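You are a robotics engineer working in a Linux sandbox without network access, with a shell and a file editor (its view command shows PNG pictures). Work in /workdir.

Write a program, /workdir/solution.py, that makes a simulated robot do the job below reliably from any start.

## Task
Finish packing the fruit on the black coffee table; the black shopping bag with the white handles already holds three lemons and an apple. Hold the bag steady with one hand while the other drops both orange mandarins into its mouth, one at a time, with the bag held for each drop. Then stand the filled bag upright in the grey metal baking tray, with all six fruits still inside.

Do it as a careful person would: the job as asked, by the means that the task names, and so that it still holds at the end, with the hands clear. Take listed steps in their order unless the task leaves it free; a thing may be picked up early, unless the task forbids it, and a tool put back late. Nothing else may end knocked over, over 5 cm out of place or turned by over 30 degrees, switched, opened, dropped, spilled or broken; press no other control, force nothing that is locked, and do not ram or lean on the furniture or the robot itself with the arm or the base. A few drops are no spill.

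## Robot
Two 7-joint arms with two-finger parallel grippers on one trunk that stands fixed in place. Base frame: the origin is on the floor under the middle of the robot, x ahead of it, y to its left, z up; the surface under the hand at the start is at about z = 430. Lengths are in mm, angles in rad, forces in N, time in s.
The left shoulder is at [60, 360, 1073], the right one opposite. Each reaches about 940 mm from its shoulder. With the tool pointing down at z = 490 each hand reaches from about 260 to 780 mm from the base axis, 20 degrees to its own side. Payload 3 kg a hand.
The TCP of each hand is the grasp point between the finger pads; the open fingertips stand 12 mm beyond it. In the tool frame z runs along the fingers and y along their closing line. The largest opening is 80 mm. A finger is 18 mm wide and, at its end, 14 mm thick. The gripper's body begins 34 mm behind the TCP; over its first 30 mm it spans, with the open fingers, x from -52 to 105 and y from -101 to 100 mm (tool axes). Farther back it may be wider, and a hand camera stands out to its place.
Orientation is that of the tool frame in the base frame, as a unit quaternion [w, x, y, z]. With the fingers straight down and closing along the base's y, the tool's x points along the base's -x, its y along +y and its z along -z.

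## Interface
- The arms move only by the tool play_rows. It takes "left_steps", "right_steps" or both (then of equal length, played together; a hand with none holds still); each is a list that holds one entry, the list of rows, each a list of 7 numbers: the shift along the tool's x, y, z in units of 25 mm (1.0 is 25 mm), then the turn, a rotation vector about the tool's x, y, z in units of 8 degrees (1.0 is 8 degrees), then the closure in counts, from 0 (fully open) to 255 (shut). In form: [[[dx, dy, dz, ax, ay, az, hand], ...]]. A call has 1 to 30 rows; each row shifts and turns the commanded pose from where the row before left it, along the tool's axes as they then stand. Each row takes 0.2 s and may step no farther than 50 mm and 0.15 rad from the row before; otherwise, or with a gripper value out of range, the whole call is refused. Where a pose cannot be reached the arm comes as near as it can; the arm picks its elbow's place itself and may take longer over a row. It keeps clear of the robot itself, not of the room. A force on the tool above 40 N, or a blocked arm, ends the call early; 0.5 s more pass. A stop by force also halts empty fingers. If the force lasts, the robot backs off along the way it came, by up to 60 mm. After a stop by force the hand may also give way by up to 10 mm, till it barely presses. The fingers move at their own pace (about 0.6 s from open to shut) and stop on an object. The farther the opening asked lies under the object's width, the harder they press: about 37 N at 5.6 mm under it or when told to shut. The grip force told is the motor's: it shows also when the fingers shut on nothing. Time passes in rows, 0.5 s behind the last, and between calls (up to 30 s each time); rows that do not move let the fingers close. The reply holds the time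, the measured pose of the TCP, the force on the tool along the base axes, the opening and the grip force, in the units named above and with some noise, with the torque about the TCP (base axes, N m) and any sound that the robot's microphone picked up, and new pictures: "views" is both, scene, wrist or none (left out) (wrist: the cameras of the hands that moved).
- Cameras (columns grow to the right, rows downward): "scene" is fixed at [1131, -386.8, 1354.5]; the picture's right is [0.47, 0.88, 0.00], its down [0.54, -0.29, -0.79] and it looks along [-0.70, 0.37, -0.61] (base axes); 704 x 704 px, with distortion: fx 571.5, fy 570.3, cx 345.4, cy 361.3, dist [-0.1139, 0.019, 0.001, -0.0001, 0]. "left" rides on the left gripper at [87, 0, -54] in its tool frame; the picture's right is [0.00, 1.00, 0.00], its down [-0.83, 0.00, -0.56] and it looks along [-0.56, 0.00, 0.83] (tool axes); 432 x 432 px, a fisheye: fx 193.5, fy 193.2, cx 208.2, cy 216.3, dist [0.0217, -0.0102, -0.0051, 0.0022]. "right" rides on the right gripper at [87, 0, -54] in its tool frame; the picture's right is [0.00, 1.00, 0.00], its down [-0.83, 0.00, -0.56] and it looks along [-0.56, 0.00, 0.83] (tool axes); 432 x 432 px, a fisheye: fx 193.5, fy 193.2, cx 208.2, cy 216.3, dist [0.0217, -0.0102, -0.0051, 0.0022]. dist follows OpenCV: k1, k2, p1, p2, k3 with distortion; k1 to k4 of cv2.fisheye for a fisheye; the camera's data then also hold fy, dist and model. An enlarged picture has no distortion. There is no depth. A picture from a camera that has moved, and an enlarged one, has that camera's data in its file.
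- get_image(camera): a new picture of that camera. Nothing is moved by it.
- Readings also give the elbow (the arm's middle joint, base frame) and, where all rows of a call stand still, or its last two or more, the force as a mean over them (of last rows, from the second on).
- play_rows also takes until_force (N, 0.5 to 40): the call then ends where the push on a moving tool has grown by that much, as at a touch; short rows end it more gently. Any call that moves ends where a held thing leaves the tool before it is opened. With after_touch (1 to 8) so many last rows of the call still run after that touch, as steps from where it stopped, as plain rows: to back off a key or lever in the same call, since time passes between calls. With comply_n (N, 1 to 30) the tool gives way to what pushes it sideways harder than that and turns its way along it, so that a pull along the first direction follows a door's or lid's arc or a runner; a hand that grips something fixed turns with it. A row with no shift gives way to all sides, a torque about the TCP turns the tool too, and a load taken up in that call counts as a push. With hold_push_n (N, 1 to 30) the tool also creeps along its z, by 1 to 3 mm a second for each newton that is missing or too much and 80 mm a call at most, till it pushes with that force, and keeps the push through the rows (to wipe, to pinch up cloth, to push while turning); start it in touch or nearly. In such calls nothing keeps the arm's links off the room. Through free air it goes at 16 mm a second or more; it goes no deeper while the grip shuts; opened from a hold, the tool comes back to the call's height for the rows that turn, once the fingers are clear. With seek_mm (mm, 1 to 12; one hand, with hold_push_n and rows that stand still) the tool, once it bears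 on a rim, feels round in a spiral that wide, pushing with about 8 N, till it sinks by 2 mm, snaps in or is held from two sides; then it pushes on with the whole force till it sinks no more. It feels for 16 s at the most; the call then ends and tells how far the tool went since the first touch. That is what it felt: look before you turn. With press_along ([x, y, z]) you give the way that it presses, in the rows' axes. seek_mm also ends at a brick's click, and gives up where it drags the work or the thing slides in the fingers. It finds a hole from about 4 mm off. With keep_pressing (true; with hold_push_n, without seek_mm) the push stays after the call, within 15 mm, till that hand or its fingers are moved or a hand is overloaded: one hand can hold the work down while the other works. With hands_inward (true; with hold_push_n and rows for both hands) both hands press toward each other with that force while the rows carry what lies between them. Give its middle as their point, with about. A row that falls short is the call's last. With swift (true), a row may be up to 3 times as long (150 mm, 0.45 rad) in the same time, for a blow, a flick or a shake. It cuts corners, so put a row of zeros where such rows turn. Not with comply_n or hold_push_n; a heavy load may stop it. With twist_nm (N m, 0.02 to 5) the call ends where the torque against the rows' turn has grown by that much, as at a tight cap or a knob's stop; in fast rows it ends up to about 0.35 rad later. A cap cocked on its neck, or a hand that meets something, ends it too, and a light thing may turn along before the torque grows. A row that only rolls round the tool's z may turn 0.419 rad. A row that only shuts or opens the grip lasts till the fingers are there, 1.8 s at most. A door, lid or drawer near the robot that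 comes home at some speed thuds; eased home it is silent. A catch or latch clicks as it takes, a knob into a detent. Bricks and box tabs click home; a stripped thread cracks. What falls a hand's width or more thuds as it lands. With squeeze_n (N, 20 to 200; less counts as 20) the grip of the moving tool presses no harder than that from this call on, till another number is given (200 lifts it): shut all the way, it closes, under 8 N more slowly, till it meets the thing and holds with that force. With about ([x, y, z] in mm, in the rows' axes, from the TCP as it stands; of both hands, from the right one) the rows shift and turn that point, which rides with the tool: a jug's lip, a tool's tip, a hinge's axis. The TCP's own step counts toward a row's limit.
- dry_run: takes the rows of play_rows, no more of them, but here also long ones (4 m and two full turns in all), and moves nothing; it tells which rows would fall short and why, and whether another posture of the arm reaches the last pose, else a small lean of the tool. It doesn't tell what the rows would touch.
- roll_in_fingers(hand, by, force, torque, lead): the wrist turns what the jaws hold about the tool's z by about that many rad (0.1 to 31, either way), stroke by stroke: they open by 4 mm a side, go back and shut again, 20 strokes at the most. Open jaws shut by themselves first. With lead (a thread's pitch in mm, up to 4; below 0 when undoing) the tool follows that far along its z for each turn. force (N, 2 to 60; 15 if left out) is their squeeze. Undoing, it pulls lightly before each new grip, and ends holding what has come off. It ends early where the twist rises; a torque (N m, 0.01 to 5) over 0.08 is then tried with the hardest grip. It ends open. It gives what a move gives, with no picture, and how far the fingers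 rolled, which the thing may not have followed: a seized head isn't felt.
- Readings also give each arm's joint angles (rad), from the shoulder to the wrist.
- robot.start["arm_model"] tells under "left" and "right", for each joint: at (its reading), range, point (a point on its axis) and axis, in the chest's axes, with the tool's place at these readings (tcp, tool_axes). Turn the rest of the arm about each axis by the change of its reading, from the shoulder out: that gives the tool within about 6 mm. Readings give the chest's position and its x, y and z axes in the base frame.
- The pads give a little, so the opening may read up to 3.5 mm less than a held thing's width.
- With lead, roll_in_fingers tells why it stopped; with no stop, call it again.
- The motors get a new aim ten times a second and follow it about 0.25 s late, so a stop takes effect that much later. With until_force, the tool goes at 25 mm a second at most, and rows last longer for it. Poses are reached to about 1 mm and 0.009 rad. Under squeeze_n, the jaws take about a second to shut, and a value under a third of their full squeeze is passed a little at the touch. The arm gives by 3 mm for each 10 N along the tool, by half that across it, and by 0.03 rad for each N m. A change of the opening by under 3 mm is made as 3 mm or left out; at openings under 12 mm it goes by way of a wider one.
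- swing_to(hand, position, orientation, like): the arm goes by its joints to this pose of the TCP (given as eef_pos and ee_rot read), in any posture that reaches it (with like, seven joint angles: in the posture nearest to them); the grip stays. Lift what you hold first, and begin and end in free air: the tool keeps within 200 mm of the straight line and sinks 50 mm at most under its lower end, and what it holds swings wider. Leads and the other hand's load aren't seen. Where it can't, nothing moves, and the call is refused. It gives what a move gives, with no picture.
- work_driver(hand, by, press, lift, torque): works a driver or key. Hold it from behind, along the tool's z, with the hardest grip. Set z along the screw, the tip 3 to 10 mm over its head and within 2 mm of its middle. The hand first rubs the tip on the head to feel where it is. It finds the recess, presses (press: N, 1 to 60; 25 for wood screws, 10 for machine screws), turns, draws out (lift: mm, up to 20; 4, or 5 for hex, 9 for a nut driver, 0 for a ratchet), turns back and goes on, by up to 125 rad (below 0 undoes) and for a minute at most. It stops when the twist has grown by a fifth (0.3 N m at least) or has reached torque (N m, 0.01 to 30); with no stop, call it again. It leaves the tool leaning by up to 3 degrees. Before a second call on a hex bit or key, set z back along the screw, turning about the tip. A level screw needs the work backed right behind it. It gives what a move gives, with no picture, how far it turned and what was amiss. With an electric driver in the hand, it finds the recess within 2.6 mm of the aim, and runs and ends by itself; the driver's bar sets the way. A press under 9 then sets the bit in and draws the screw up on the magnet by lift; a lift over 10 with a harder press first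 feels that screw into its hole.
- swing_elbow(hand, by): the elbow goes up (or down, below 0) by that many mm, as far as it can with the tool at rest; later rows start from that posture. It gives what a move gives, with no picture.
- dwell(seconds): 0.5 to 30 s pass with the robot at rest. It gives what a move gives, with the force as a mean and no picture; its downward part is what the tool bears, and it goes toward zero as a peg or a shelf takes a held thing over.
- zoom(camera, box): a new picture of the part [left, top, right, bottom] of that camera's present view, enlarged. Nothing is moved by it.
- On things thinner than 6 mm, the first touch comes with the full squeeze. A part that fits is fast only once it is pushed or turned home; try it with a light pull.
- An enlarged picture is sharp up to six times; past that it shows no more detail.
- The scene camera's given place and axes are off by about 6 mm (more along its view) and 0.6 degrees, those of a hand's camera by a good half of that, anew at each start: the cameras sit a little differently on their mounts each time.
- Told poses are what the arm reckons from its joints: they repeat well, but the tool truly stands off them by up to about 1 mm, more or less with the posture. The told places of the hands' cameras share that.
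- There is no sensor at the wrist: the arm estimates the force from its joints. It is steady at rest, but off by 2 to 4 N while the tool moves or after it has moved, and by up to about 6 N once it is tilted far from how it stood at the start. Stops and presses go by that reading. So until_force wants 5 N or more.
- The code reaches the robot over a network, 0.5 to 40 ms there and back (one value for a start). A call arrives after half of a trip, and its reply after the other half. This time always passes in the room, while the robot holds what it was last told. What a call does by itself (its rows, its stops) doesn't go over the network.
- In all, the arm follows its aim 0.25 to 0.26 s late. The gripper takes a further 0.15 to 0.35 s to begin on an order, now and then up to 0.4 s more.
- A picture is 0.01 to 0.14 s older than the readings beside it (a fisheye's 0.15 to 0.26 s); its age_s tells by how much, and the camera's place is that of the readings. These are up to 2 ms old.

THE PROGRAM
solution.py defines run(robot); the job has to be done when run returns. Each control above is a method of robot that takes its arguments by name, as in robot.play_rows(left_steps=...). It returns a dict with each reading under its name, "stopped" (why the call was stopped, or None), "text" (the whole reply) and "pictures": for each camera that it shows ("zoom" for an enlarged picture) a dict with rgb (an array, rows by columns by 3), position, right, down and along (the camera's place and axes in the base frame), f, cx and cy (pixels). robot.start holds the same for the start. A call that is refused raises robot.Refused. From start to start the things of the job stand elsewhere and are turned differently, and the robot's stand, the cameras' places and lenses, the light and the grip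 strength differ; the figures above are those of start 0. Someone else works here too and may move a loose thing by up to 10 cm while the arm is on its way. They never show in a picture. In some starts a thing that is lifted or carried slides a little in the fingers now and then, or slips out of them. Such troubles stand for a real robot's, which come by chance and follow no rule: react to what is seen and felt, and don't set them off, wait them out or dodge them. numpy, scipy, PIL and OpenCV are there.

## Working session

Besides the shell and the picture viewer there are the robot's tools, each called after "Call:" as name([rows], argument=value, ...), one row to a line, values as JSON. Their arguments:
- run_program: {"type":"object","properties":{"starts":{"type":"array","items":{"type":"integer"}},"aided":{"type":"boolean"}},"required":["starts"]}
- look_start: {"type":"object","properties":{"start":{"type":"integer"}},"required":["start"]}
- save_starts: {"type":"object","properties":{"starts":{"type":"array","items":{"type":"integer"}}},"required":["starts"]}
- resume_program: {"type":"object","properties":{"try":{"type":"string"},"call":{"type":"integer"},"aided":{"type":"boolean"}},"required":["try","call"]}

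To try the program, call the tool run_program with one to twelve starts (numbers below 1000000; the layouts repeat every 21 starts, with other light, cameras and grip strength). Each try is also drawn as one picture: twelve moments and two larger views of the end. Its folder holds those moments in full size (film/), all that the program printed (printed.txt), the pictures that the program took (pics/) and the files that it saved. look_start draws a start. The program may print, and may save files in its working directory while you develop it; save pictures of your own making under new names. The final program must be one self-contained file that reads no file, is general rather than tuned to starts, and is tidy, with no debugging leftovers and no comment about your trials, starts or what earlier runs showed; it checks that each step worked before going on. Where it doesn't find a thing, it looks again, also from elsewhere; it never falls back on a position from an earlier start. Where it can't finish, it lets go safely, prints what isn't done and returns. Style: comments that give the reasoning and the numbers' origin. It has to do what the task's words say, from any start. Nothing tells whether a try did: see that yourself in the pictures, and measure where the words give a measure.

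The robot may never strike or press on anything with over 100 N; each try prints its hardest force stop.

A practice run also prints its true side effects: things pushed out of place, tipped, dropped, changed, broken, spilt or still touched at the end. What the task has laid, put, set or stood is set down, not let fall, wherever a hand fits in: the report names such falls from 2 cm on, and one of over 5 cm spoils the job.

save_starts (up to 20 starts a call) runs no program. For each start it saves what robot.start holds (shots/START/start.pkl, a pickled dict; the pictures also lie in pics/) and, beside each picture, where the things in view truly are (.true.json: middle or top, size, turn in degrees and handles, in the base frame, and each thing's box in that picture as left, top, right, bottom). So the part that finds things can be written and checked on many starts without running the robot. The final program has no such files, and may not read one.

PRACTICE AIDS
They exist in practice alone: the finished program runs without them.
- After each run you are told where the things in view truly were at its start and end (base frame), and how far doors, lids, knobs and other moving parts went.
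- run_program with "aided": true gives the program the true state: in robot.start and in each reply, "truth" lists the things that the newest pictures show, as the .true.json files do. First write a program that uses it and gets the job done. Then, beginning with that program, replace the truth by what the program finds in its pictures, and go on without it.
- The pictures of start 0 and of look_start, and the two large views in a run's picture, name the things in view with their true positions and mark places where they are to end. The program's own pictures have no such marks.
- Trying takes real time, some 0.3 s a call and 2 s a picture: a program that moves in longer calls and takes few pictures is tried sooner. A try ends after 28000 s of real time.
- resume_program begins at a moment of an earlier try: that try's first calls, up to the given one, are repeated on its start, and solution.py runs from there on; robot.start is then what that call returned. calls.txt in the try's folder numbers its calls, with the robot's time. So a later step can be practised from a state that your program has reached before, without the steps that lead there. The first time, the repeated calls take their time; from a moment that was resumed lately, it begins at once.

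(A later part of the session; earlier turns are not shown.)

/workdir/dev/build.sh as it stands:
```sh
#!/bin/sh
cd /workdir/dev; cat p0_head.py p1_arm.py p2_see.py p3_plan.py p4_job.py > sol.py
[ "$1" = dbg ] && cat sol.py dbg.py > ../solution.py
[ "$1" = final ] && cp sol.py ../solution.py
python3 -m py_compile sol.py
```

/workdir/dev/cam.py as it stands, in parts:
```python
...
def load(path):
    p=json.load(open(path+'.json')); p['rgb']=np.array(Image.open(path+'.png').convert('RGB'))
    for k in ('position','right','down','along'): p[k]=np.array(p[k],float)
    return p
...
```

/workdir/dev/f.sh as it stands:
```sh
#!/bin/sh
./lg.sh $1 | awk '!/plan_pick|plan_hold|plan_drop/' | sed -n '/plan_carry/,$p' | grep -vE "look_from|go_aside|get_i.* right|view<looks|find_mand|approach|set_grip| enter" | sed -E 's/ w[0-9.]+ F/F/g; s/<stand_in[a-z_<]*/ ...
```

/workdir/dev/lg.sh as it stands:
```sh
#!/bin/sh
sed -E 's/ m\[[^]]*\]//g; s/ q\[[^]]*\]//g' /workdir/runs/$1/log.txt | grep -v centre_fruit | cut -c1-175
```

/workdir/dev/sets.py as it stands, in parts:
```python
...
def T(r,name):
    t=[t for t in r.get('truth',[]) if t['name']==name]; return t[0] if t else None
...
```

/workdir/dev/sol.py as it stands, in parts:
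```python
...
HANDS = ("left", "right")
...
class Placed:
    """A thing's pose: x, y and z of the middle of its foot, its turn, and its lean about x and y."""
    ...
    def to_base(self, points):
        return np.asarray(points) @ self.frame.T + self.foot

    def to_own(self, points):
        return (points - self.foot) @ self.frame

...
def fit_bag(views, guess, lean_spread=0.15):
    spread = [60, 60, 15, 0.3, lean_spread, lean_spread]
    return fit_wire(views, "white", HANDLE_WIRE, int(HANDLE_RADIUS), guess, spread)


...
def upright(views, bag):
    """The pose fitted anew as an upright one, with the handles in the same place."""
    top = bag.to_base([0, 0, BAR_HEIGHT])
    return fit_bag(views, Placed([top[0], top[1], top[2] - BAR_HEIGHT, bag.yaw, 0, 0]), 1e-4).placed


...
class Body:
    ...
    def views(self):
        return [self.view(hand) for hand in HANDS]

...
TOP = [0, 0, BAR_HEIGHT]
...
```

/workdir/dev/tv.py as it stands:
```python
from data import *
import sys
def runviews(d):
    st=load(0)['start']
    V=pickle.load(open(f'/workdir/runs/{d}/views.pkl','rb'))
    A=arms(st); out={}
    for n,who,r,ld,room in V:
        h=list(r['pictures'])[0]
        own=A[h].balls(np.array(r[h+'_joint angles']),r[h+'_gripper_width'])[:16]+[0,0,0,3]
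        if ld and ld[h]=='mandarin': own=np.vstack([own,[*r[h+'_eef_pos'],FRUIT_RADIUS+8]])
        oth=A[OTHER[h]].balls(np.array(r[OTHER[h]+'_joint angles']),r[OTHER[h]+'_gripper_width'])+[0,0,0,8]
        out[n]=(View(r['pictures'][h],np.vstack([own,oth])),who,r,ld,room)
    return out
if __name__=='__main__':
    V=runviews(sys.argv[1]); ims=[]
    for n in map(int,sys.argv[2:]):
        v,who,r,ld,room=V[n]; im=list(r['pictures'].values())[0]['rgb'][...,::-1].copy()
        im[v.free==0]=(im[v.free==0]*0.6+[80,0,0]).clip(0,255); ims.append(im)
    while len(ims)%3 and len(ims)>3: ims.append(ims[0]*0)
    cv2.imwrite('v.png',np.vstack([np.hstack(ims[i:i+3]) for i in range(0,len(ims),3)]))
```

Call:
run_program(starts=[200,201,202,203,204,205,206,207,208,209,210,211])

```text
start 200: the program ran to its end; ended at 161 s after 110 calls; force stops 0; side effects: none; picture: runs/029_start200/film.png
truly, at the start (base frame, mm): shopping bag middle [504.0, 180.0, 619.0], turned 0.0 degrees; mandarin middle [644.0, -60.0, 454.0], turned 0.0 degrees; mandarin middle [436.0, -23.0, 454.0], turned 156.0 degrees; baking sheet middle [554.0, -260.0, 439.0], turned 90.0 degrees
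truly, at the end (base frame, mm): shopping bag middle [557.0, -257.0, 623.0], turned 1.0 degrees; mandarin middle [588.0, -232.0, 466.0], turned 112.0 degrees; mandarin middle [487.0, -262.0, 466.0], turned -82.0 degrees; baking sheet middle [554.0, -260.0, 439.0], turned 90.0 degrees
Done: the bag stands in the tray with all its fruit.

start 201: the program ran to its end; ended at 188 s after 111 calls; force stops 0; side effects: none; picture: runs/029_start201/film.png
truly, at the start (base frame, mm): shopping bag middle [440.0, 224.0, 619.0], turned 0.0 degrees; mandarin middle [557.0, -32.0, 454.0], turned 23.0 degrees; mandarin middle [343.0, 23.0, 454.0], turned 52.0 degrees; baking sheet middle [568.0, -295.0, 439.0], turned 6.0 degrees
truly, at the end (base frame, mm): shopping bag middle [573.0, -299.0, 623.0], turned 97.0 degrees; mandarin middle [612.0, -320.0, 466.0], turned -104.0 degrees; mandarin middle [534.0, -234.0, 466.0], turned -178.0 degrees; baking sheet middle [568.0, -295.0, 439.0], turned 6.0 degrees
Done: the bag stands in the tray with all its fruit.

start 202: the program ran to its end; ended at 202 s after 115 calls; force stops 0; side effects: none; picture: runs/029_start202/film.png
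truly, at the start (base frame, mm): shopping bag middle [333.0, 230.0, 619.0], turned 0.0 degrees; mandarin middle [544.0, -25.0, 454.0], turned 64.0 degrees; mandarin middle [370.0, 36.0, 454.0], turned 0.0 degrees; baking sheet middle [457.0, -258.0, 439.0], turned 9.0 degrees
truly, at the end (base frame, mm): shopping bag middle [455.0, -265.0, 623.0], turned 98.0 degrees; mandarin middle [492.0, -288.0, 466.0], turned 132.0 degrees; mandarin middle [413.0, -203.0, 466.0], turned 67.0 degrees; baking sheet middle [457.0, -258.0, 439.0], turned 9.0 degrees
Setback: it found no way there; nothing moved
Done: the bag stands in the tray with all its fruit.

start 203: the program ran to its end; ended at 170 s after 110 calls; force stops 0; side effects: none; picture: runs/029_start203/film.png
truly, at the start (base frame, mm): shopping bag middle [440.0, 289.0, 619.0], turned 0.0 degrees; mandarin middle [612.0, 47.0, 454.0], turned 17.0 degrees; mandarin middle [433.0, 78.0, 454.0], turned -122.0 degrees; baking sheet middle [586.0, -207.0, 439.0], turned 75.0 degrees
truly, at the end (base frame, mm): shopping bag middle [586.0, -203.0, 623.0], turned -17.0 degrees; mandarin middle [569.0, -172.0, 466.0], turned 104.0 degrees; mandarin middle [649.0, -234.0, 466.0], turned -79.0 degrees; baking sheet middle [586.0, -207.0, 439.0], turned 75.0 degrees
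Done: the bag stands in the tray with all its fruit.

start 204: the program ran to its end; ended at 240 s after 137 calls; force stops 0; side effects: none; picture: runs/029_start204/film.png
truly, at the start (base frame, mm): shopping bag middle [440.0, 299.0, 619.0], turned 0.0 degrees; mandarin middle [586.0, 106.0, 454.0], turned -6.0 degrees; mandarin middle [346.0, 92.0, 454.0], turned 54.0 degrees; baking sheet middle [607.0, -213.0, 439.0], turned 2.0 degrees
truly, at the end (base frame, mm): shopping bag middle [610.0, -218.0, 623.0], turned 93.0 degrees; mandarin middle [650.0, -238.0, 466.0], turned -93.0 degrees; mandarin middle [588.0, -161.0, 462.0], turned -58.0 degrees; baking sheet middle [607.0, -213.0, 439.0], turned 2.0 degrees
Done: the bag stands in the tray with all its fruit.

start 205: the program ran to its end; ended at 178 s after 125 calls; force stops 0; side effects: none; picture: runs/029_start205/film.png
truly, at the start (base frame, mm): shopping bag middle [482.0, 130.0, 619.0], turned 0.0 degrees; mandarin middle [671.0, -60.0, 454.0], turned 138.0 degrees; mandarin middle [507.0, -72.0, 454.0], turned -142.0 degrees; baking sheet middle [532.0, -310.0, 439.0], turned 90.0 degrees
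truly, at the end (base frame, mm): shopping bag middle [534.0, -304.0, 623.0], turned 1.0 degrees; mandarin middle [492.0, -277.0, 465.0], turned 172.0 degrees; mandarin middle [465.0, -329.0, 466.0], turned -44.0 degrees; baking sheet middle [532.0, -310.0, 439.0], turned 90.0 degrees
Done: the bag stands in the tray with all its fruit.

start 206: the program ran to its end; ended at 211 s after 131 calls; force stops 0; side effects: none; picture: runs/029_start206/film.png
truly, at the start (base frame, mm): shopping bag middle [395.0, 180.0, 619.0], turned 0.0 degrees; mandarin middle [588.0, 19.0, 454.0], turned -173.0 degrees; mandarin middle [353.0, -29.0, 454.0], turned -109.0 degrees; baking sheet middle [529.0, -365.0, 439.0], turned 15.0 degrees
truly, at the end (base frame, mm): shopping bag middle [525.0, -369.0, 623.0], turned 104.0 degrees; mandarin middle [536.0, -326.0, 462.0], turned 9.0 degrees; mandarin middle [474.0, -343.0, 463.0], turned 88.0 degrees; baking sheet middle [529.0, -365.0, 439.0], turned 15.0 degrees
Setback: it found no way there; nothing moved
Setback: the mandarin is no longer where it was
Setback: it found no way there; nothing moved
Done: the bag stands in the tray with all its fruit.

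start 207: the program ran to its end; ended at 198 s after 113 calls; force stops 0; side effects: none; picture: runs/029_start207/film.png
truly, at the start (base frame, mm): shopping bag middle [356.0, 230.0, 619.0], turned 0.0 degrees; mandarin middle [484.0, 36.0, 454.0], turned -155.0 degrees; mandarin middle [301.0, 41.0, 454.0], turned 51.0 degrees; baking sheet middle [505.0, -318.0, 439.0], turned 12.0 degrees
truly, at the end (base frame, mm): shopping bag middle [502.0, -322.0, 623.0], turned 101.0 degrees; mandarin middle [522.0, -294.0, 465.0], turned 109.0 degrees; mandarin middle [457.0, -268.0, 466.0], turned 147.0 degrees; baking sheet middle [505.0, -318.0, 439.0], turned 12.0 degrees
Setback: it found no way there; nothing moved
Done: the bag stands in the tray with all its fruit.

start 208: the program ran to its end; ended at 187 s after 116 calls; force stops 0; side effects: none; picture: runs/029_start208/film.png
truly, at the start (base frame, mm): shopping bag middle [399.0, 180.0, 619.0], turned 0.0 degrees; mandarin middle [546.0, 15.0, 454.0], turned -96.0 degrees; mandarin middle [359.0, -29.0, 454.0], turned 54.0 degrees; baking sheet middle [565.0, -360.0, 439.0], turned 54.0 degrees
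truly, at the end (base frame, mm): shopping bag middle [574.0, -360.0, 623.0], turned -37.0 degrees; mandarin middle [621.0, -409.0, 465.0], turned -165.0 degrees; mandarin middle [573.0, -331.0, 465.0], turned -170.0 degrees; baking sheet middle [565.0, -360.0, 439.0], turned 54.0 degrees
Done: the bag stands in the tray with all its fruit.

start 209: the program ran to its end; ended at 166 s after 110 calls; force stops 0; side effects: none; picture: runs/029_start209/film.png
truly, at the start (base frame, mm): shopping bag middle [440.0, 243.0, 619.0], turned 0.0 degrees; mandarin middle [541.0, 54.0, 454.0], turned 94.0 degrees; mandarin middle [357.0, 57.0, 454.0], turned 11.0 degrees; baking sheet middle [490.0, -197.0, 439.0], turned 90.0 degrees
truly, at the end (base frame, mm): shopping bag middle [488.0, -192.0, 623.0], turned -4.0 degrees; mandarin middle [519.0, -159.0, 466.0], turned 128.0 degrees; mandarin middle [530.0, -214.0, 462.0], turned 147.0 degrees; baking sheet middle [490.0, -197.0, 439.0], turned 90.0 degrees
Setback: the bag is not where the hands are
Done: the bag stands in the tray with all its fruit.

start 210: the program ran to its end; ended at 325 s after 223 calls; force stops 0; side effects: none; picture: runs/029_start210/film.png
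truly, at the start (base frame, mm): shopping bag middle [371.0, 180.0, 619.0], turned 0.0 degrees; mandarin middle [464.0, -14.0, 454.0], turned 3.0 degrees; mandarin middle [289.0, -79.0, 454.0], turned -33.0 degrees; baking sheet middle [581.0, -319.0, 439.0], turned 81.0 degrees
truly, at the end (base frame, mm): shopping bag middle [577.0, -314.0, 623.0], turned -9.0 degrees; mandarin middle [591.0, -331.0, 466.0], turned -91.0 degrees; mandarin middle [645.0, -333.0, 466.0], turned -136.0 degrees; baking sheet middle [581.0, -319.0, 439.0], turned 81.0 degrees
Setback: stopped in row 14 (right hand): the force on the tool changed by as much as was asked; the commanded pose now lies on the row's line, as far along as the tool got
Done: the bag stands in the tray with all its fruit.

start 211: the program ran to its end; ended at 166 s after 110 calls; force stops 0; side effects: none; picture: runs/029_start211/film.png
truly, at the start (base frame, mm): shopping bag middle [499.0, 180.0, 619.0], turned 0.0 degrees; mandarin middle [529.0, -72.0, 454.0], turned 129.0 degrees; mandarin middle [413.0, -24.0, 454.0], turned 95.0 degrees; baking sheet middle [603.0, -350.0, 439.0], turned 97.0 degrees
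truly, at the end (base frame, mm): shopping bag middle [610.0, -354.0, 623.0], turned 6.0 degrees; mandarin middle [609.0, -316.0, 466.0], turned -46.0 degrees; mandarin middle [577.0, -367.0, 462.0], turned 38.0 degrees; baking sheet middle [603.0, -350.0, 439.0], turned 97.0 degrees
Done: the bag stands in the tray with all its fruit.
```

```bash
cd /workdir/runs; ls 029_start210 029_start210/film; ls 029_start210/pics | wc -l; sed -n 1,400p 029_start210/calls.txt | cut -c1-150 | head -130
```

```text
029_start210:
calls.txt
film
film.png
pics
printed.txt
solution.py

029_start210/film:
00_0s.png
01_20s.png
02_37s.png
03_64s.png
04_83s.png
05_102s.png
06_124s.png
07_152s.png
08_183s.png
09_234s.png
10_278s.png
11_325s.png
184
1 1.8 s swing_to
2 3.2 s swing_to
3 3.2 s get_image
4 3.2 s get_image
5 8.8 s swing_to
6 10.1 s play_rows
7 10.1 s get_image
8 10.2 s get_image
9 11.3 s play_rows
10 14.6 s play_rows
11 14.6 s get_image
12 14.6 s get_image
13 19.8 s play_rows
14 21.9 s swing_to
15 24.9 s play_rows
16 24.9 s get_image
17 25.8 s play_rows
18 29.3 s play_rows
19 29.3 s get_image
20 31.6 s play_rows
21 37.0 s play_rows
22 42.2 s swing_to
23 43.4 s play_rows
24 44.3 s play_rows
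25 47.6 s play_rows
26 49.3 s play_rows
27 51.4 s play_rows
28 51.4 s get_image
29 56.7 s swing_to
30 59.5 s play_rows
31 59.5 s get_image
32 60.4 s play_rows
33 63.9 s play_rows
34 63.9 s get_image
35 66.4 s play_rows
36 71.2 s play_rows
37 77.1 s swing_to
38 78.2 s play_rows
39 79.2 s play_rows
40 82.7 s play_rows
41 84.4 s play_rows
42 86.4 s play_rows
43 86.4 s get_image
44 88.3 s play_rows
45 89.8 s play_rows
46 91.6 s play_rows
47 95.5 s swing_to
48 99.5 s swing_to
49 99.6 s get_image
50 99.6 s get_image
51 101.7 s swing_to
52 102.8 s play_rows
53 102.8 s get_image
54 104.1 s play_rows
55 105.8 s swing_to
56 107.2 s swing_to
57 109.1 s play_rows
58 109.1 s get_image
59 111.7 s play_rows
60 115.9 s swing_to
61 117.8 s play_rows
62 117.8 s get_image
63 120.1 s play_rows
64 124.2 s swing_to
65 128.0 s swing_to
66 129.1 s play_rows
67 131.6 s swing_to
68 132.5 s play_rows
69 132.5 s get_image
70 132.5 s get_image
71 133.6 s play_rows
72 137.1 s play_rows
73 137.2 s get_image
74 137.2 s get_image
75 141.9 s play_rows
76 143.2 s play_rows
77 143.2 s get_image
78 143.3 s get_image
79 146.0 s play_rows
80 146.0 s get_image
81 146.0 s get_image
82 147.4 s play_rows
83 147.4 s get_image
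84 147.4 s get_image
85 151.6 s play_rows
86 151.6 s get_image
87 151.6 s get_image
88 157.0 s play_rows
89 157.0 s get_image
90 157.0 s get_image
91 161.2 s play_rows
92 161.2 s get_image
93 161.2 s get_image
94 163.8 s play_rows
95 163.8 s get_image
96 163.9 s get_image
97 166.0 s play_rows
98 167.5 s play_rows
99 167.6 s get_image
100 167.6 s get_image
101 169.3 s play_rows
102 171.2 s swing_to
103 174.3 s swing_to
104 174.3 s get_image
105 174.3 s get_image
106 175.7 s swing_to
107 176.8 s play_rows
108 176.8 s get_image
109 178.1 s play_rows
110 179.2 s swing_to
111 182.8 s swing_to
112 183.7 s play_rows
113 185.5 s swing_to
114 186.4 s play_rows
115 186.4 s get_image
116 186.5 s get_image
117 187.8 s play_rows
118 191.2 s play_rows
119 193.2 s play_rows
120 195.2 s swing_to
121 197.3 s swing_to
122 197.3 s get_image
123 197.3 s get_image
124 198.7 s swing_to
125 199.8 s play_rows
126 199.8 s get_image
127 201.1 s play_rows
128 202.2 s swing_to
129 205.7 s swing_to
130 206.7 s play_rows
```

View /workdir/runs/029_start210/film.png

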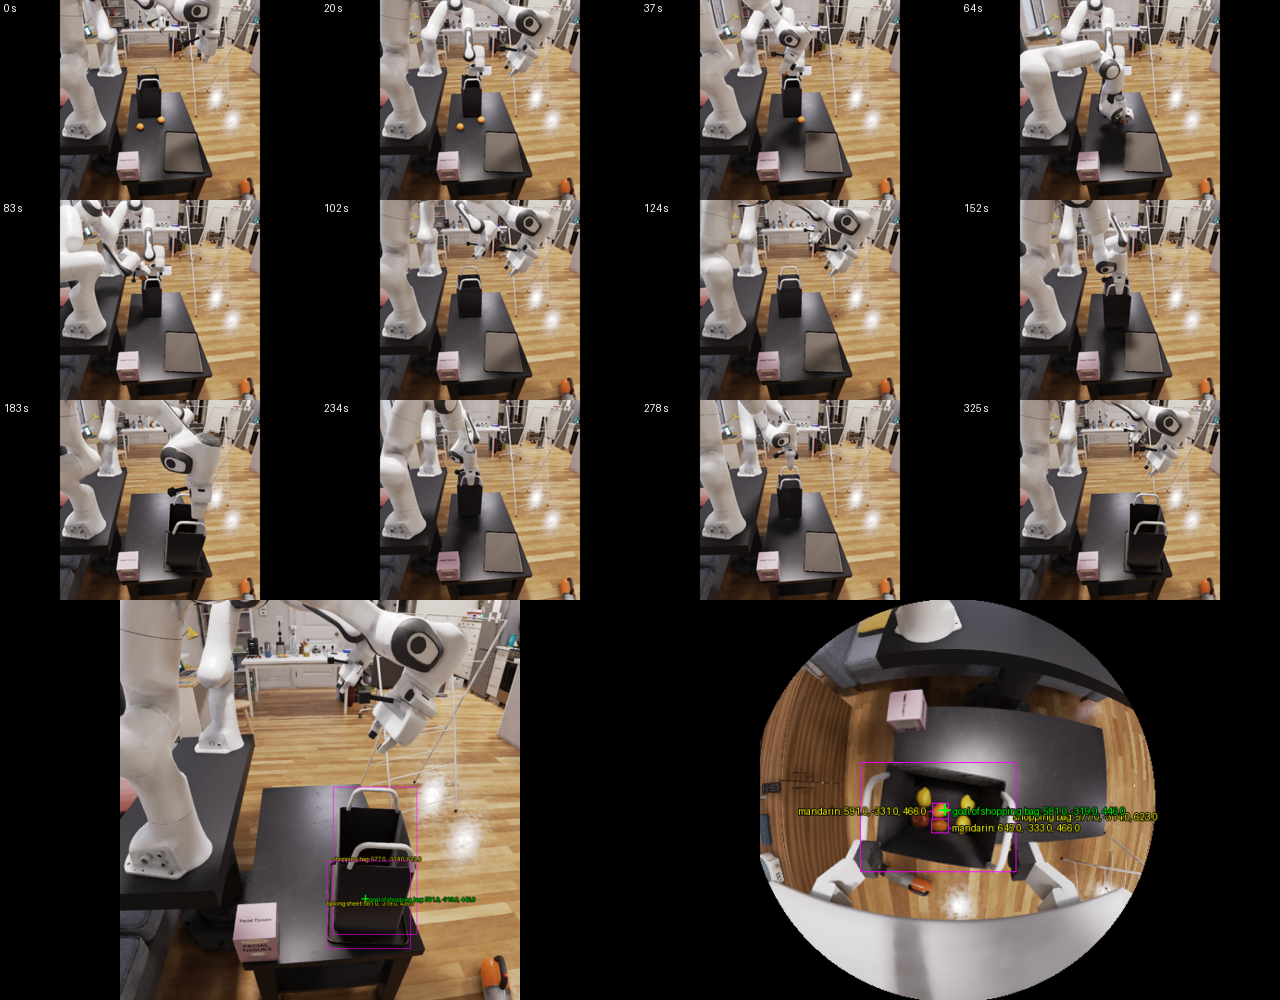

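```bash
cd /workdir/dev && ./build.sh dbg && sed -n 60,140p ../runs/029_start209/calls.txt | tr '\n' ';' | sed 's/ s / /g; s/get_image/img/g; s/play_rows/rows/g'
```

```text
60 108.7 swing_to;61 112.5 swing_to;62 113.4 rows;63 115.6 swing_to;64 116.5 rows;65 116.5 img;66 116.6 img;67 117.8 rows;68 121.3 rows;69 121.3 img;70 121.3 img;71 126.7 rows;72 127.8 rows;73 127.8 img;74 127.8 img;75 130.2 rows;76 130.3 img;77 130.3 img;78 131.7 rows;79 131.7 img;80 131.7 img;81 135.3 rows;82 135.3 img;83 135.3 img;84 139.9 rows;85 139.9 img;86 140.0 img;87 143.6 rows;88 143.6 img;89 143.6 img;90 146.4 rows;91 146.4 img;92 146.4 img;93 148.0 rows;94 148.0 img;95 148.0 img;96 150.6 rows;97 152.7 rows;98 154.3 rows;99 154.3 img;100 154.3 img;101 155.8 rows;102 158.2 swing_to;103 161.2 swing_to;104 161.2 img;105 161.2 img;106 162.3 swing_to;107 163.5 rows;108 163.5 img;109 164.8 rows;110 165.8 swing_to;
```

Call:
run_program(starts=[210,209,206], aided=true)

```text
start 210: the program ran to its end; ended at 179 s after 110 calls; force stops 0; side effects: none; picture: runs/030_start210/film.png
truly, at the start (base frame, mm): shopping bag middle [371.0, 180.0, 619.0], turned 0.0 degrees; mandarin middle [464.0, -14.0, 454.0], turned 3.0 degrees; mandarin middle [289.0, -79.0, 454.0], turned -33.0 degrees; baking sheet middle [581.0, -319.0, 439.0], turned 81.0 degrees
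truly, at the end (base frame, mm): shopping bag middle [579.0, -315.0, 623.0], turned -9.0 degrees; mandarin middle [550.0, -282.0, 462.0], turned -170.0 degrees; mandarin middle [615.0, -340.0, 465.0], turned 147.0 degrees; baking sheet middle [581.0, -319.0, 439.0], turned 81.0 degrees
Done: the bag stands in the tray with all its fruit.

start 209: the program ran to its end; ended at 163 s after 106 calls; force stops 0; side effects: none; picture: runs/030_start209/film.png
truly, at the start (base frame, mm): shopping bag middle [440.0, 243.0, 619.0], turned 0.0 degrees; mandarin middle [541.0, 54.0, 454.0], turned 94.0 degrees; mandarin middle [357.0, 57.0, 454.0], turned 11.0 degrees; baking sheet middle [490.0, -197.0, 439.0], turned 90.0 degrees
truly, at the end (base frame, mm): shopping bag middle [484.0, -194.0, 623.0], turned 1.0 degrees; mandarin middle [508.0, -157.0, 465.0], turned -133.0 degrees; mandarin middle [523.0, -213.0, 462.0], turned 150.0 degrees; baking sheet middle [490.0, -197.0, 439.0], turned 90.0 degrees
Done: the bag stands in the tray with all its fruit.

start 206: the program ran to its end; ended at 360 s after 230 calls; force stops 0; side effects: none; picture: runs/030_start206/film.png
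truly, at the start (base frame, mm): shopping bag middle [395.0, 180.0, 619.0], turned 0.0 degrees; mandarin middle [588.0, 19.0, 454.0], turned -173.0 degrees; mandarin middle [353.0, -29.0, 454.0], turned -109.0 degrees; baking sheet middle [529.0, -365.0, 439.0], turned 15.0 degrees
truly, at the end (base frame, mm): shopping bag middle [528.0, -366.0, 623.0], turned 105.0 degrees; mandarin middle [530.0, -363.0, 465.0], turned 169.0 degrees; mandarin middle [504.0, -311.0, 462.0], turned 115.0 degrees; baking sheet middle [529.0, -365.0, 439.0], turned 15.0 degrees
Setback: it found no way there; nothing moved
Done: the bag stands in the tray with all its fruit.
```

```bash
cd /workdir/dev && ./f.sh 030_start206 | sed -n 1,75p
```

```text
     plan_carry (8.3, [531.4, -366.6, 434, 105, 0], [[1, 28.5, 1, -15, 0, 15, 9], [-1, -19.5, 0, 30, 0, 15, 0]])
72 t139 see_bag<take_handles<carry<stand_  left s[396, 180, 619, 0, 0] b[529, -365, 439, 15, 0] 
     find_bag ([406, 177.6, 429.2, -1.3, 1.3], 0.96, 24)
     note_bag ([399.2, 180.8, 430, -1, 0], 22.7, [531.4, -366.6, 424.7, -75, 0])
76 t143 track_fruit<take_handles<carry<st  left s[396, 180, 619, 0, 0] b[529, -365, 439, 15, 0] 
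     fruit_drift [0.74, -2, -2, 0]
79 t148 move_bag<hop<find_balance<carry  | l [428, 314, 809]F[1, 2, -4] | r [377, 63, 811]F[0, -1, -3] 
80 t148 track_fruit<move_bag<hop<find_bal  left s[392, 181, 641, 0, 1] b[529, -365, 439, 15, 0] 
     fruit_drift [0.93, -18, 4, -5]
82 t151 set_down<land<find_balance<carry  | l [429, 312, 783]F[0, 1, 1] | r [376, 63, 785]F[0, -1, -1] 
83 t151 track_fruit<land<find_balance<car  left s[392, 183, 619, -2, 0] b[529, -365, 439, 15, 0] 
     fruit_drift [0.88, 14, 0, 5]
86 t155 back_off<find_balance<carry  | l [429, 286, 879]F[0, 2, 1] | r [376, 13, 872]F[0, 1, 0] 
87 t155 see_bag<take_handles<find_balance  left s[392, 183, 619, -2, 0] b[529, -365, 439, 15, 0] 
     find_bag ([398.7, 180.5, 428.9, -2.8, 0.8], 0.96, 24)
     note_bag ([394.8, 183.5, 430, -2.7, 0], 25.4, [531.4, -366.6, 424.7, -75, 0])
91 t160 track_fruit<take_handles<find_bal  left s[392, 183, 619, -2, 0] b[529, -365, 439, 15, 0] 
     fruit_drift [0.65, -2, -2, 0]
94 t165 move_bag<hop<find_balance<carry  | l [438, 316, 808]F[0, 2, -4] | r [378, 66, 810]F[0, 0, -5] 
95 t165 track_fruit<move_bag<hop<find_bal  left s[391, 185, 640, -2, 0] b[529, -365, 439, 15, 0] 
     fruit_drift [0.98, -2, 0, -10]
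97 t168 set_down<land<find_balance<carry  | l [438, 316, 784]F[0, 1, 1] | r [379, 66, 786]F[0, -1, 0] 
98 t168 track_fruit<land<find_balance<car  left s[391, 185, 619, -2, 0] b[529, -365, 439, 15, 0] 
     fruit_drift [0.98, 0, 0, 10]
100 t169 move_bag<carry  | l [438, 316, 814]F[0, 1, -5] | r [378, 66, 816]F[0, -1, -5] 
101 t169 track_fruit<move_bag<carry<stand_  left s[392, 185, 646, -2, 0] b[529, -365, 439, 15, 0] 
     fruit_drift [0.97, 4, 4, -5]
103 t174 move_bag<carry  | l [402, 151, 814]F[-1, 4, -5] | r [487, -89, 816]F[1, -2, -4] 
104 t174 track_fruit<move_bag<carry<stand_  left s[430, 16, 647, 30, 1] b[529, -365, 439, 15, 0] 
     fruit_drift [0.96, -10, -8, 0]
106 t180 move_bag<carry  | l [382, -129, 814]F[1, 2, -5] | r [602, -245, 815]F[0, -1, -4] 
107 t180 track_fruit<move_bag<carry<stand_  left s[486, -208, 647, 73, 2] b[529, -365, 439, 15, 0] 
     fruit_drift [0.89, -2, 2, 0]
109 t186 move_bag<carry  | l [404, -363, 817]F[0, 1, -4] | r [652, -343, 816]F[0, 0, -5] 
110 t186 track_fruit<move_bag<carry<stand_  left s[531, -372, 648, 105, 1] b[529, -365, 439, 15, 0] 
     fruit_drift [0.89, 2, -2, 5]
112 t189 set_down<land<carry  | l [404, -363, 788]F[1, 1, 0] | r [652, -344, 788]F[0, 0, -1] 
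113 t189 track_fruit<land<carry  left s[531, -372, 623, 105, 0] b[529, -365, 439, 15, 0] 
     fruit_drift [0.88, 0, 0, 10]
116 t193 back_off<release<carry  | l [375, -354, 883]F[1, 0, -1] | r [677, -337, 884]F[0, -1, -1] 
117 t193 see_bag<release<carry  left s[531, -372, 623, 105, 0] b[529, -365, 439, 15, 0] 
     find_bag ([543.6, -387.9, 438.1, 103.9, 3.6], 0.88, 24)
     note_bag ([543.6, -387.9, 438.1, 103.9, 3.6], 28.2, [531.4, -366.6, 424.7, -75, 0])
119 t195 retreat<release<carry  | l [376, -354, 931]F[1, 0, 0] | r [677, -337, 930]F[0, 0, 0] 
     find_bag ([527.5, -384.6, 426.9, 104.5, 2.5], 1, 22)
     note_bag ([529.4, -371.5, 434, 104.4, 0], 31.2, [531.4, -366.6, 424.7, -75, 0])
     find_bag ([533.3, -377.6, 425.1, 104.6, 1.6], 1, 24)
     note_bag ([529.1, -370.5, 434, 104.5, 0], 37.4, [531.4, -366.6, 424.7, -75, 0])
     count_fruit 6
     plan_carry (10.8, [397.3, 182.5, 430, -0.4, 0], [[1, 39.5, 1, 15, 18, 15, 0], [-1, -8.5, 0, 15, 0, 30, 0]])
134 t222 see_bag<take_handles<carry<stand_  left s[531, -372, 623, 105, 0] b[529, -365, 439, 15, 0] 
     find_bag ([537.7, -380.6, 436.3, 103.7, 2], 1, 24)
     note_bag ([529.6, -369, 434, 103.6, 0], 43.8, [531.4, -366.6, 424.7, -75, 0])
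138 t226 track_fruit<take_handles<carry<st  left s[531, -372, 623, 105, 0] b[529, -365, 439, 15, 0] 
     fruit_drift [0.7, 0, 0, 0]
141 t231 move_bag<carry  | l [402, -367, 815]F[0, 1, -5] | r [651, -349, 813]F[-1, 0, -6] 
142 t231 track_fruit<move_bag<carry<stand_  left s[528, -375, 647, 105, 1] b[529, -365, 439, 15, 0] 
     fruit_drift [0.94, -6, 4, 0]
144 t237 move_bag<carry  | l [383, -133, 816]F[-1, 0, -4] | r [603, -248, 816]F[0, -1, -6] 
145 t237 track_fruit<move_bag<carry<stand_  left s[488, -205, 648, 74, 0] b[529, -365, 439, 15, 0] 
     fruit_drift [0.81, 6, 0, 0]
147 t243 move_bag<carry  | l [407, 143, 816]F[-2, 3, -4] | r [491, -90, 818]F[1, -3, -5] 
148 t243 track_fruit<move_bag<carry<stand_  left s[434, 17, 648, 32, 1] b[529, -365, 439, 15, 0] 
     fruit_drift [0.79, 2, 0, -5]
150 t248 move_bag<carry  | l [438, 305, 816]F[0, 2, -5] | r [386, 63, 817]F[0, -4, -5] 
151 t248 track_fruit<move_bag<carry<stand_  left s[395, 185, 648, 0, 1] b[529, -365, 439, 15, 0] 
     fruit_drift [0.91, 0, 2, 0]
153 t251 set_down<land<carry  | l [438, 303, 783]F[1, 1, 0] | r [388, 64, 786]F[0, 0, 0] 
154 t251 track_fruit<land<carry  left s[395, 182, 619, 0, 0] b[529, -365, 439, 15, 0] 
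     fruit_drift [0.96, 2, -2, 5]
157 t254 back_off<release<carry  | l [438, 330, 880]F[-1, 2, 0] | r [387, 13, 872]F[0, 0, 0] 
158 t254 see_bag<release<carry  left s[395, 182, 619, 0, 0] b[529, -365, 439, 15, 0] 
     find_bag ([392, 175.6, 430, 0.1, 1.1], 1, 24)
     note_bag ([397.8, 181.4, 430, -0.1, 0], 48.9, [531.4, -366.6, 424.7, -75, 0])
160 t256 retreat<release<carry  | l [438, 329, 930]F[0, 1, -1] | r [387, 14, 930]F[1, -1, 0] 
```

```bash
cd /workdir/dev && cat > ../solution.py <<'EOF'
import numpy as np
def run(robot):
    s = robot.start
    print({k: np.round(s[k], 1).tolist() for k in ('left_eef_pos', 'right_eef_pos', 'left_wrist_force', 'right_wrist_force')}, s.get('stopped'))
    for h in ('left', 'right'):
        r = robot.get_image(camera=h)
        print([(t['name'], t['centre'], t['yaw'], t['tilt']) for t in r['truth'] if t['name'] in ('shopping bag', 'baking sheet')])
EOF
```

```text
(no output)
```

Call:
resume_program(try="029_start210", call=94, aided=true)

```text
start 210: the program ran to its end; ended at 164 s after 2 calls; force stops 0; side effects: none; picture: runs/031_start210/film.png
truly, at the start (base frame, mm): shopping bag middle [371.0, 180.0, 619.0], turned 0.0 degrees; mandarin middle [464.0, -14.0, 454.0], turned 3.0 degrees; mandarin middle [289.0, -79.0, 454.0], turned -33.0 degrees; baking sheet middle [581.0, -319.0, 439.0], turned 81.0 degrees
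truly, at the end (base frame, mm): shopping bag middle [575.0, -315.0, 623.0], turned -11.0 degrees; mandarin middle [589.0, -331.0, 466.0], turned -91.0 degrees; mandarin middle [642.0, -335.0, 466.0], turned -134.0 degrees; baking sheet middle [581.0, -319.0, 439.0], turned 81.0 degrees; apple middle [611.0, -403.0, 472.0], turned -11.0 degrees; lemon middle [572.0, -231.0, 465.0], turned -6.0 degrees; lemon middle [541.0, -387.0, 465.0], turned -4.0 degrees; lemon middle [641.0, -248.0, 465.0], turned -6.0 degrees; facial tissues box middle [231.0, -450.0, 492.0], turned 0.0 degrees
{'left_eef_pos': [607.0, -204.9, 790.9], 'right_eef_pos': [568.9, -437.3, 789.3], 'left_wrist_force': [2.1, 1.4, 0.4], 'right_wrist_force': [0.0, 0.5, 1.1]} None
[('shopping bag', [575.0, -315.0, 623.0], -11.0, 0), ('baking sheet', [581.0, -319.0, 439.0], 81.0, 0)]
[('shopping bag', [575.0, -315.0, 623.0], -11.0, 0), ('baking sheet', [581.0, -319.0, 439.0], 81.0, 0)]
```

Call:
resume_program(try="029_start210", call=118, aided=true)

```text
start 210: the program ran to its end; ended at 191 s after 2 calls; force stops 0; side effects: shopper is still touched; picture: runs/032_start210/film.png
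truly, at the start (base frame, mm): shopping bag middle [371.0, 180.0, 619.0], turned 0.0 degrees; mandarin middle [464.0, -14.0, 454.0], turned 3.0 degrees; mandarin middle [289.0, -79.0, 454.0], turned -33.0 degrees; baking sheet middle [581.0, -319.0, 439.0], turned 81.0 degrees
truly, at the end (base frame, mm): shopping bag middle [575.0, -315.0, 623.0], turned -11.0 degrees; mandarin middle [589.0, -331.0, 466.0], turned -91.0 degrees; mandarin middle [642.0, -335.0, 466.0], turned -134.0 degrees; baking sheet middle [581.0, -319.0, 439.0], turned 81.0 degrees; apple middle [611.0, -403.0, 476.0], turned -11.0 degrees; lemon middle [541.0, -387.0, 468.0], turned -4.0 degrees; lemon middle [572.0, -231.0, 465.0], turned -6.0 degrees; lemon middle [641.0, -248.0, 465.0], turned -6.0 degrees; facial tissues box middle [231.0, -450.0, 492.0], turned 0.0 degrees
{'left_eef_pos': [604.5, -196.8, 790.6], 'right_eef_pos': [556.9, -438.0, 776.6], 'left_wrist_force': [0.3, 1.3, 0.1], 'right_wrist_force': [0.5, 0.4, 2.6]} stopped in row 14 (right hand): the force on the tool changed by as much as was asked; the commanded pose now lies on the row's line, as far along as the tool got
[('shopping bag', [575.0, -315.0, 623.0], -11.0, 0), ('baking sheet', [581.0, -319.0, 439.0], 81.0, 0)]
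[('shopping bag', [575.0, -315.0, 623.0], -11.0, 0), ('baking sheet', [581.0, -319.0, 439.0], 81.0, 0)]
```

Call:
resume_program(try="029_start209", call=93, aided=true)

```text
start 209: the program ran to its end; ended at 148 s after 2 calls; force stops 0; side effects: shopper is still touched; picture: runs/033_start209/film.png
truly, at the start (base frame, mm): shopping bag middle [440.0, 243.0, 619.0], turned 0.0 degrees; mandarin middle [541.0, 54.0, 454.0], turned 94.0 degrees; mandarin middle [357.0, 57.0, 454.0], turned 11.0 degrees; baking sheet middle [490.0, -197.0, 439.0], turned 90.0 degrees
truly, at the end (base frame, mm): shopping bag middle [489.0, -194.0, 646.0], turned -3.0 degrees; mandarin middle [517.0, -159.0, 489.0], turned 130.0 degrees; mandarin middle [529.0, -214.0, 484.0], turned 148.0 degrees; baking sheet middle [490.0, -197.0, 439.0], turned 90.0 degrees; apple middle [536.0, -278.0, 494.0], turned -7.0 degrees; lemon middle [473.0, -115.0, 488.0], turned -7.0 degrees; lemon middle [464.0, -274.0, 488.0], turned -4.0 degrees; facial tissues box middle [300.0, -387.0, 492.0], turned 0.0 degrees
{'left_eef_pos': [508.7, -79.8, 814.4], 'right_eef_pos': [510.5, -315.0, 815.6], 'left_wrist_force': [-2.0, -2.4, -3.5], 'right_wrist_force': [-1.1, 0.8, -4.7]} None
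[('shopping bag', [490.0, -194.0, 646.0], -3.0, 1), ('baking sheet', [490.0, -197.0, 439.0], 90.0, 0)]
[('shopping bag', [489.0, -194.0, 646.0], -3.0, 1), ('baking sheet', [490.0, -197.0, 439.0], 90.0, 0)]
```

```bash
cd /workdir/dev && ./build.sh final; cat t56.py | head -40; ls ../runs/0{1[5-9],2[0-8],30}_*/views.pkl | wc -l; ls ../runs/029_start209/pics | sed -n '1,4p;$p'; cat ../runs/029_start209/pics/$(ls ../runs/029_start209/pics | grep json | tail -1); nproc
```

```text
from sets import *
import sys
for f in sorted(sum([glob.glob(f'/workdir/runs/{p}/views.pkl') for p in sys.argv[1:]],[])):
    name=f.split('/')[3]
    try: V=runviews(name)
    except Exception: continue
    ns=[n for n in V if ('see_bag<take' in V[n][1] or 'see_bag<release' in V[n][1]) and 'left' in V[n][2]['pictures']]
    o=[];ref=None
    for n in ns[:5]:
        g=Placed(V[n][4][1]); vs=[V[n][0],V[n+1][0]]; b=fit_bag(vs,g).placed
        up=np.degrees(b.frame[:,2]@turn('z',b.yaw))[:2]; z=b.to_base(TOP)[2]-801.5
        t=T(V[n][2],'shopping bag')
        if ref is None: ref=up,z; o.append('ref %s z%.0f'%(up.round(1),z)); continue
        if 'release' in V[n][1]: o.append('| %s z%.0f d%s dz%.0f%s'%(up.round(1),z,(up-ref[0]).round(1),z-ref[1],' T%.0f'%t['tilt'] if t else ''))
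    print(name[1:].replace('_start',' '),*o,flush=True)
62
000_left.json
000_left.png
000_right.json
000_right.png
131_right.png
{"position": [490.5, -190.3, 936.0], "right": [-0.0021, 1.0, 0.0007], "down": [0.9994, 0.0021, 0.0348], "along": [0.0348, 0.0008, -0.9994], "f": 193.5, "cx": 208.2, "cy": 216.3, "fy": 193.2, "dist": [0.0217, -0.0102, -0.0051, 0.0022], "model": "fisheye", "age_s": 0.176}2
```

```bash
cd /workdir/dev && cat sets.py; cat > t59.py <<'EOF'
from sets import *
import sys
for f in sorted(sum([glob.glob(f'/workdir/runs/{p}/views.pkl') for p in sys.argv[1:]],[])):
    name=f.split('/')[3]
    try: V=runviews(name)
    except Exception as e: print(name,'ERR',e); continue
    ns=[n for n in V if 'see_bag<release' in V[n][1] and 'left' in V[n][2]['pictures']]
    o=[]
    for n in ns:
        g=Placed(V[n][4][1]); vs=[V[n][0],V[n+1][0]]; b=fit_bag(vs,g).placed
        d=g.to_own(b.to_base(TOP))-TOP
        u=g.to_own(upright(vs,b).to_base(TOP))-TOP
        t=T(V[n][2],'shopping bag')
        o.append('| %s lean%.1f top%s up%s%s'%('tray' if g.foot[2]>432 else 'tab',np.degrees(b.lean),d.round().astype(int),u.round().astype(int),' T%.0f z%.0f'%(t['tilt'],t['centre'][2]) if t else ''))
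    print(name[1:].replace('_start',' '),*o,flush=True)
EOF
python3 t59.py '02[0-8]_*' '030_*'
```

```text
from tv import *
def T(r,name):
    t=[t for t in r.get('truth',[]) if t['name']==name]; return t[0] if t else None
def bagp(t): return Placed([*t['centre'][:2],t['centre'][2]-189,np.radians(t['yaw']),0,0])
def trayp(t): return Placed([*t['centre'][:2],430,np.radians(t['yaw']+90),0,0])
def sets(pattern='01[23]_start*',old=True):
    """(name, kind, views, bag truth, tray truth)"""
    if old:
      for s in sorted(FILES):
        d=load(s); A=arms(d['start']); b=bagp(d['T']['shopping bag'][0]); t=trayp(d['T']['baking sheet'][0])
        yield f'o{s}','survey',views(A,d['survey']),b,t
    for f in sorted(glob.glob(f'/workdir/runs/{pattern}/views.pkl')):
        name=f.split('/')[3]; V=runviews(name); groups=[]; b=t=None
        for n,(v,who,r,ld,room) in V.items():
            tb,tt=T(r,'shopping bag'),T(r,'baking sheet')
            b=tb or b; t=tt or t
            if b is None or t is None: continue
            h=list(r['pictures'])[0]; z=r[h+'_eef_pos'][2]
            kind=('survey' if who.startswith('view<survey') else 'extra' if 'survey' in who else 'tray' if 'measure_tray' in who else ('hover' if z>830 else 'grip') if 'see_bag' in who else 'carry' if who.startswith('view<carry') else 'end' if who.startswith('view<stand') else 'other')
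            if groups and groups[-1][1]==kind and n-groups[-1][5]<=(5 if kind=='tray' else 1): groups[-1][2].append(v); groups[-1][5]=n
            else: groups.append([f'{name[1:3]}s{name[9:]}:{n}',kind,[v],b,t,n])
        for g in groups:
            if g[3]['tilt']<3: yield g[0],g[1],g[2],bagp(g[3]),trayp(g[4])
20 1 | tray lean0.8 top[-2  3  1] up[-1  3  2] T0 z623
20 20 | tray lean3.3 top[  0  10 -23] up[  2   6 -25]
21 67 | tray lean2.1 top[-1 -2 -1] up[ 1 -3 -2]
21 69 | tray lean0.7 top[ 5 -2  1] up[ 4 -3  2]
21 75 | tray lean0.8 top[ 1 -3 -2] up[ 0 -3 -3]
21 76 | tray lean0.6 top[ 0  1 -2] up[ 1  1 -1]
21 78 | tray lean1.8 top[ 4 -4  0] up[ 6 -4 -3]
21 80 | tray lean1.3 top[-1  6  1] up[0 6 0]
21 81 | tray lean0.3 top[ 0  2 -3] up[ 0  2 -4]
22 101 | tray lean1.0 top[ 2  8 -6] up[ 0  7 -7]
22 103 | tray lean0.3 top[-10   6   2] up[-10   6   2]
22 63 | tray lean0.7 top[ 1  3 -2] up[ 2  3 -2]
22 65 | tray lean1.9 top[-3 -1 -1] up[-1 -2 -1]
22 68 | tray lean1.8 top[-2 -2 -2] up[ 0 -2 -2]
22 70
23 122 | tray lean0.5 top[ 3  7 -3] up[ 3  7 -3]
23 134
23 145 | tray lean0.3 top[ 0  3 -3] up[ 1  3 -3]
23 91 | tray lean0.5 top[-3  5  2] up[-2  4  2]
23 92 | tray lean0.8 top[ 1 -6  2] up[ 0 -6  2]
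23 97 | tray lean1.3 top[-5  4 -1] up[-5  4 -1]
24 102 | tray lean0.9 top[0 3 0] up[2 3 0]
24 112 | tray lean0.5 top[0 1 1] up[0 1 0]
24 113 | tray lean0.5 top[-1 -6 -3] up[-6 -5 -3]
24 155 | tray lean1.0 top[ 0  0 -3] up[-1  0 -3]
24 166 | tray lean0.4 top[4 7 2] up[5 6 1]
24 96 | tray lean1.3 top[-4 -1  1] up[-3 -1  1]
25 1 | tray lean1.5 top[-5  2  2] up[-3  3  3] T0 z623
26 17 | tray lean3.5 top[-11   7   3] up[-8  6  3] T4 z631
26 24 | tray lean4.4 top[-20   0  10] up[-15   0  11] T4 z632 | tray lean1.3 top[0 2 1] up[2 3 2] T0 z623
26 7 | tray lean4.9 top[-17   8   1] up[-17   8   2] T4 z631 | tray lean5.1 top[-36  -5   0] up[-30  -5   2] T4 z630 | tray lean1.4 top[-12   6  -6] up[-10   7  -5] T0 z623
26 8 | tray lean11.8 top[13 -1  7] up[ 13 -12   4] T38 z670 | tray lean1.9 top[-4  8  1] up[-1  8  1] T0 z623
27 17 | tray lean3.1 top[-19   6   4] up[-16   6   4] T4 z631
27 3 | tray lean5.4 top[-27   3   4] up[-21   3   6] T5 z631 | tab lean1.2 top[ 0  2 -2] up[ 2  1 -1] T0 z619 | tray lean1.9 top[-4  2 -1] up[-2  1 -1] T0 z623
27 7 | tray lean5.0 top[-24   7   2] up[-19   7   4] T4 z631 | tab lean0.9 top[-25   3  -6] up[-24   4  -5] T0 z619 | tray lean0.9 top[ 0  4 -4] up[ 1  4 -4] T0 z623
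27 8 | tray lean5.0 top[19 -5  2] up[17 -8  4] T5 z630 | tab lean1.2 top[-1  1 -4] up[-2  0 -4] T0 z619 | tray lean1.1 top[-9 -5 -4] up[-10  -5  -4] T0 z623
28 17 | tray lean2.6 top[-17   7   4] up[-15   6   4] T4 z631
30 206 | tray lean3.6 top[4 2 3] up[4 3 4] T0 z623 | tab lean1.1 top[-4  0  0] up[-3  0  1] T0 z619 | tray lean3.8 top[4 3 4] up[5 4 5] T0 z623
30 209 | tray lean0.9 top[-1  6 -4] up[ 0  5 -4] T0 z623
30 210 | tray lean2.5 top[-7  3 -6] up[-5  1 -5] T0 z623
```

```bash
cd /workdir/dev && cat > t60.py <<'EOF'
from sets import *
import sys,re,collections
Z=collections.Counter(); Y=collections.Counter(); ZH=collections.Counter()
for f in sorted(glob.glob('/workdir/runs/0[23]*/log.txt')):
    L=open(f).read().split('\n')
    for i,l in enumerate(L):
        if 'fruit_drift' in l and 'track_fruit<move_bag' in L[i-1]:
            v=eval(l.split('fruit_drift')[1])
            if len(v)==4:
                (ZH if 'hop' in L[i-1] else Z)[v[3]]+=1; Y[abs(v[2])]+=1
print(sorted(Z.items()),sorted(ZH.items()),sorted(Y.items()),sep='\n')
for f in sorted(sum([glob.glob(f'/workdir/runs/{p}/views.pkl') for p in ('02[0-8]_*','030_*')],[])):
    name=f.split('/')[3]; V=runviews(name)
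    for n in [n for n in V if 'see_bag<release' in V[n][1] and 'left' in V[n][2]['pictures']]:
        g=Placed(V[n][4][1]); b=fit_bag([V[n][0],V[n+1][0]],g).placed; top=b.to_base(TOP)
        d=(top-b.foot)[:2]@(top-g.foot)[:2]; t=T(V[n][2],'shopping bag')
        print('%s:%.0f%s'%(name[1:].replace('_start','/'),np.sign(d)*abs(d)**.5,'(RIM)' if t and t['tilt']>2 else ''),end=' ')
EOF
python3 t60.py; echo; ls ../runs/029_start209/pics | grep png | tr '\n' ' ' | sed 's/.png//g'
```

```text
[(-10.0, 14), (-5.0, 33), (0.0, 81), (5.0, 35), (10.0, 3), (15.0, 3)]
[(-25.0, 2), (-15.0, 7), (-10.0, 18), (-5.0, 29), (0.0, 2)]
[(0.0, 77), (2.0, 88), (4.0, 38), (6.0, 14), (8.0, 6), (10.0, 3), (50.0, 1)]
20/1:2 20/20:-12 21/67:4 21/69:3 21/75:-3 21/76:-1 21/78:-4 21/80:6 21/81:-2 22/101:-7 22/103:-3 22/63:1 22/65:6 22/68:5 23/122:3 23/145:-1 23/91:-3 23/92:-2 23/97:5 24/102:2 24/112:1 24/113:2 24/155:2 24/166:-4 24/96:5 25/1:7 26/17:16(RIM) 26/24:24(RIM) 26/24:1 26/7:23(RIM) 26/7:35(RIM) 26/7:11 26/8:30(RIM) 26/8:9 27/17:20(RIM) 27/3:31(RIM) 27/3:-3 27/3:6 27/7:28(RIM) 27/7:12 27/7:1 27/8:25(RIM) 27/8:-3 27/8:2 28/17:16(RIM) 30/206:11 30/206:-5 30/206:10 30/209:-4 30/210:4 
000_left 000_right 000_scene 003_left 004_right 008_left 009_right 013_left 014_right 019_right 023_right 035_left 039_right 043_right 055_left 063_left 064_right 067_left 073_right 082_left 083_right 087_left 088_right 092_left 093_right 095_left 096_right 098_left 099_right 102_left 103_right 105_left 106_right 109_left 110_right 112_left 113_right 115_left 116_right 121_left 122_right 127_left 128_right 131_right 
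```

```bash
cd /workdir/dev && grep -B1 -A1 -H "fruit_drift.*-25.0\]" ../runs/0[23]*/log.txt | sed -E 's/ m\[[^]]*\]//g' | cut -c1-170; cat > t61.py <<'EOF'
from sets import *
import json
def V(n,h):
    p=json.load(open(f'/workdir/runs/029_start209/pics/{n:03d}_{h}.json')); p['rgb']=cv2.imread(f'/workdir/runs/029_start209/pics/{n:03d}_{h}.png')[...,::-1]
    return p
for n in (109,112,115):
    print(n,V(n,'left')['position'],V(n+1,'right')['position'])
cv2.imwrite('v.png',np.vstack([np.hstack([V(n+i,h)['rgb'][...,::-1] for n in (109,112,115)]) for i,h in enumerate(HANDS)]))
EOF
python3 t61.py
```

```text
../runs/025_start3/log.txt-126 t206 get_i view<views<track_fruit<move_bag<mb<hop<stand  right s[574, -256, 645, -5, 5] b[541, -260, 439, 90, 0] 
../runs/025_start3/log.txt:     fruit_drift [0.77, 4.0, -4.0, -25.0]
../runs/025_start3/log.txt-SETBACK the bag is not where the hands are
--
../runs/026_start24/log.txt-142 t213 get_i view<views<track_fruit<move_bag<mb<hop<stand  right s[580, -259, 646, -6, 4] b[541, -260, 439, 90, 0] 
../runs/026_start24/log.txt:     fruit_drift [0.86, 2.0, -4.0, -25.0]
../runs/026_start24/log.txt-SETBACK the bag is not where the hands are
109 [412.7, -52.4, 862.9] [414.9, -342.6, 864.9]
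112 [413.2, -51.8, 836.8] [414.9, -342.0, 834.6]
115 [421.8, -54.0, 860.3] [425.1, -342.8, 862.7]
```

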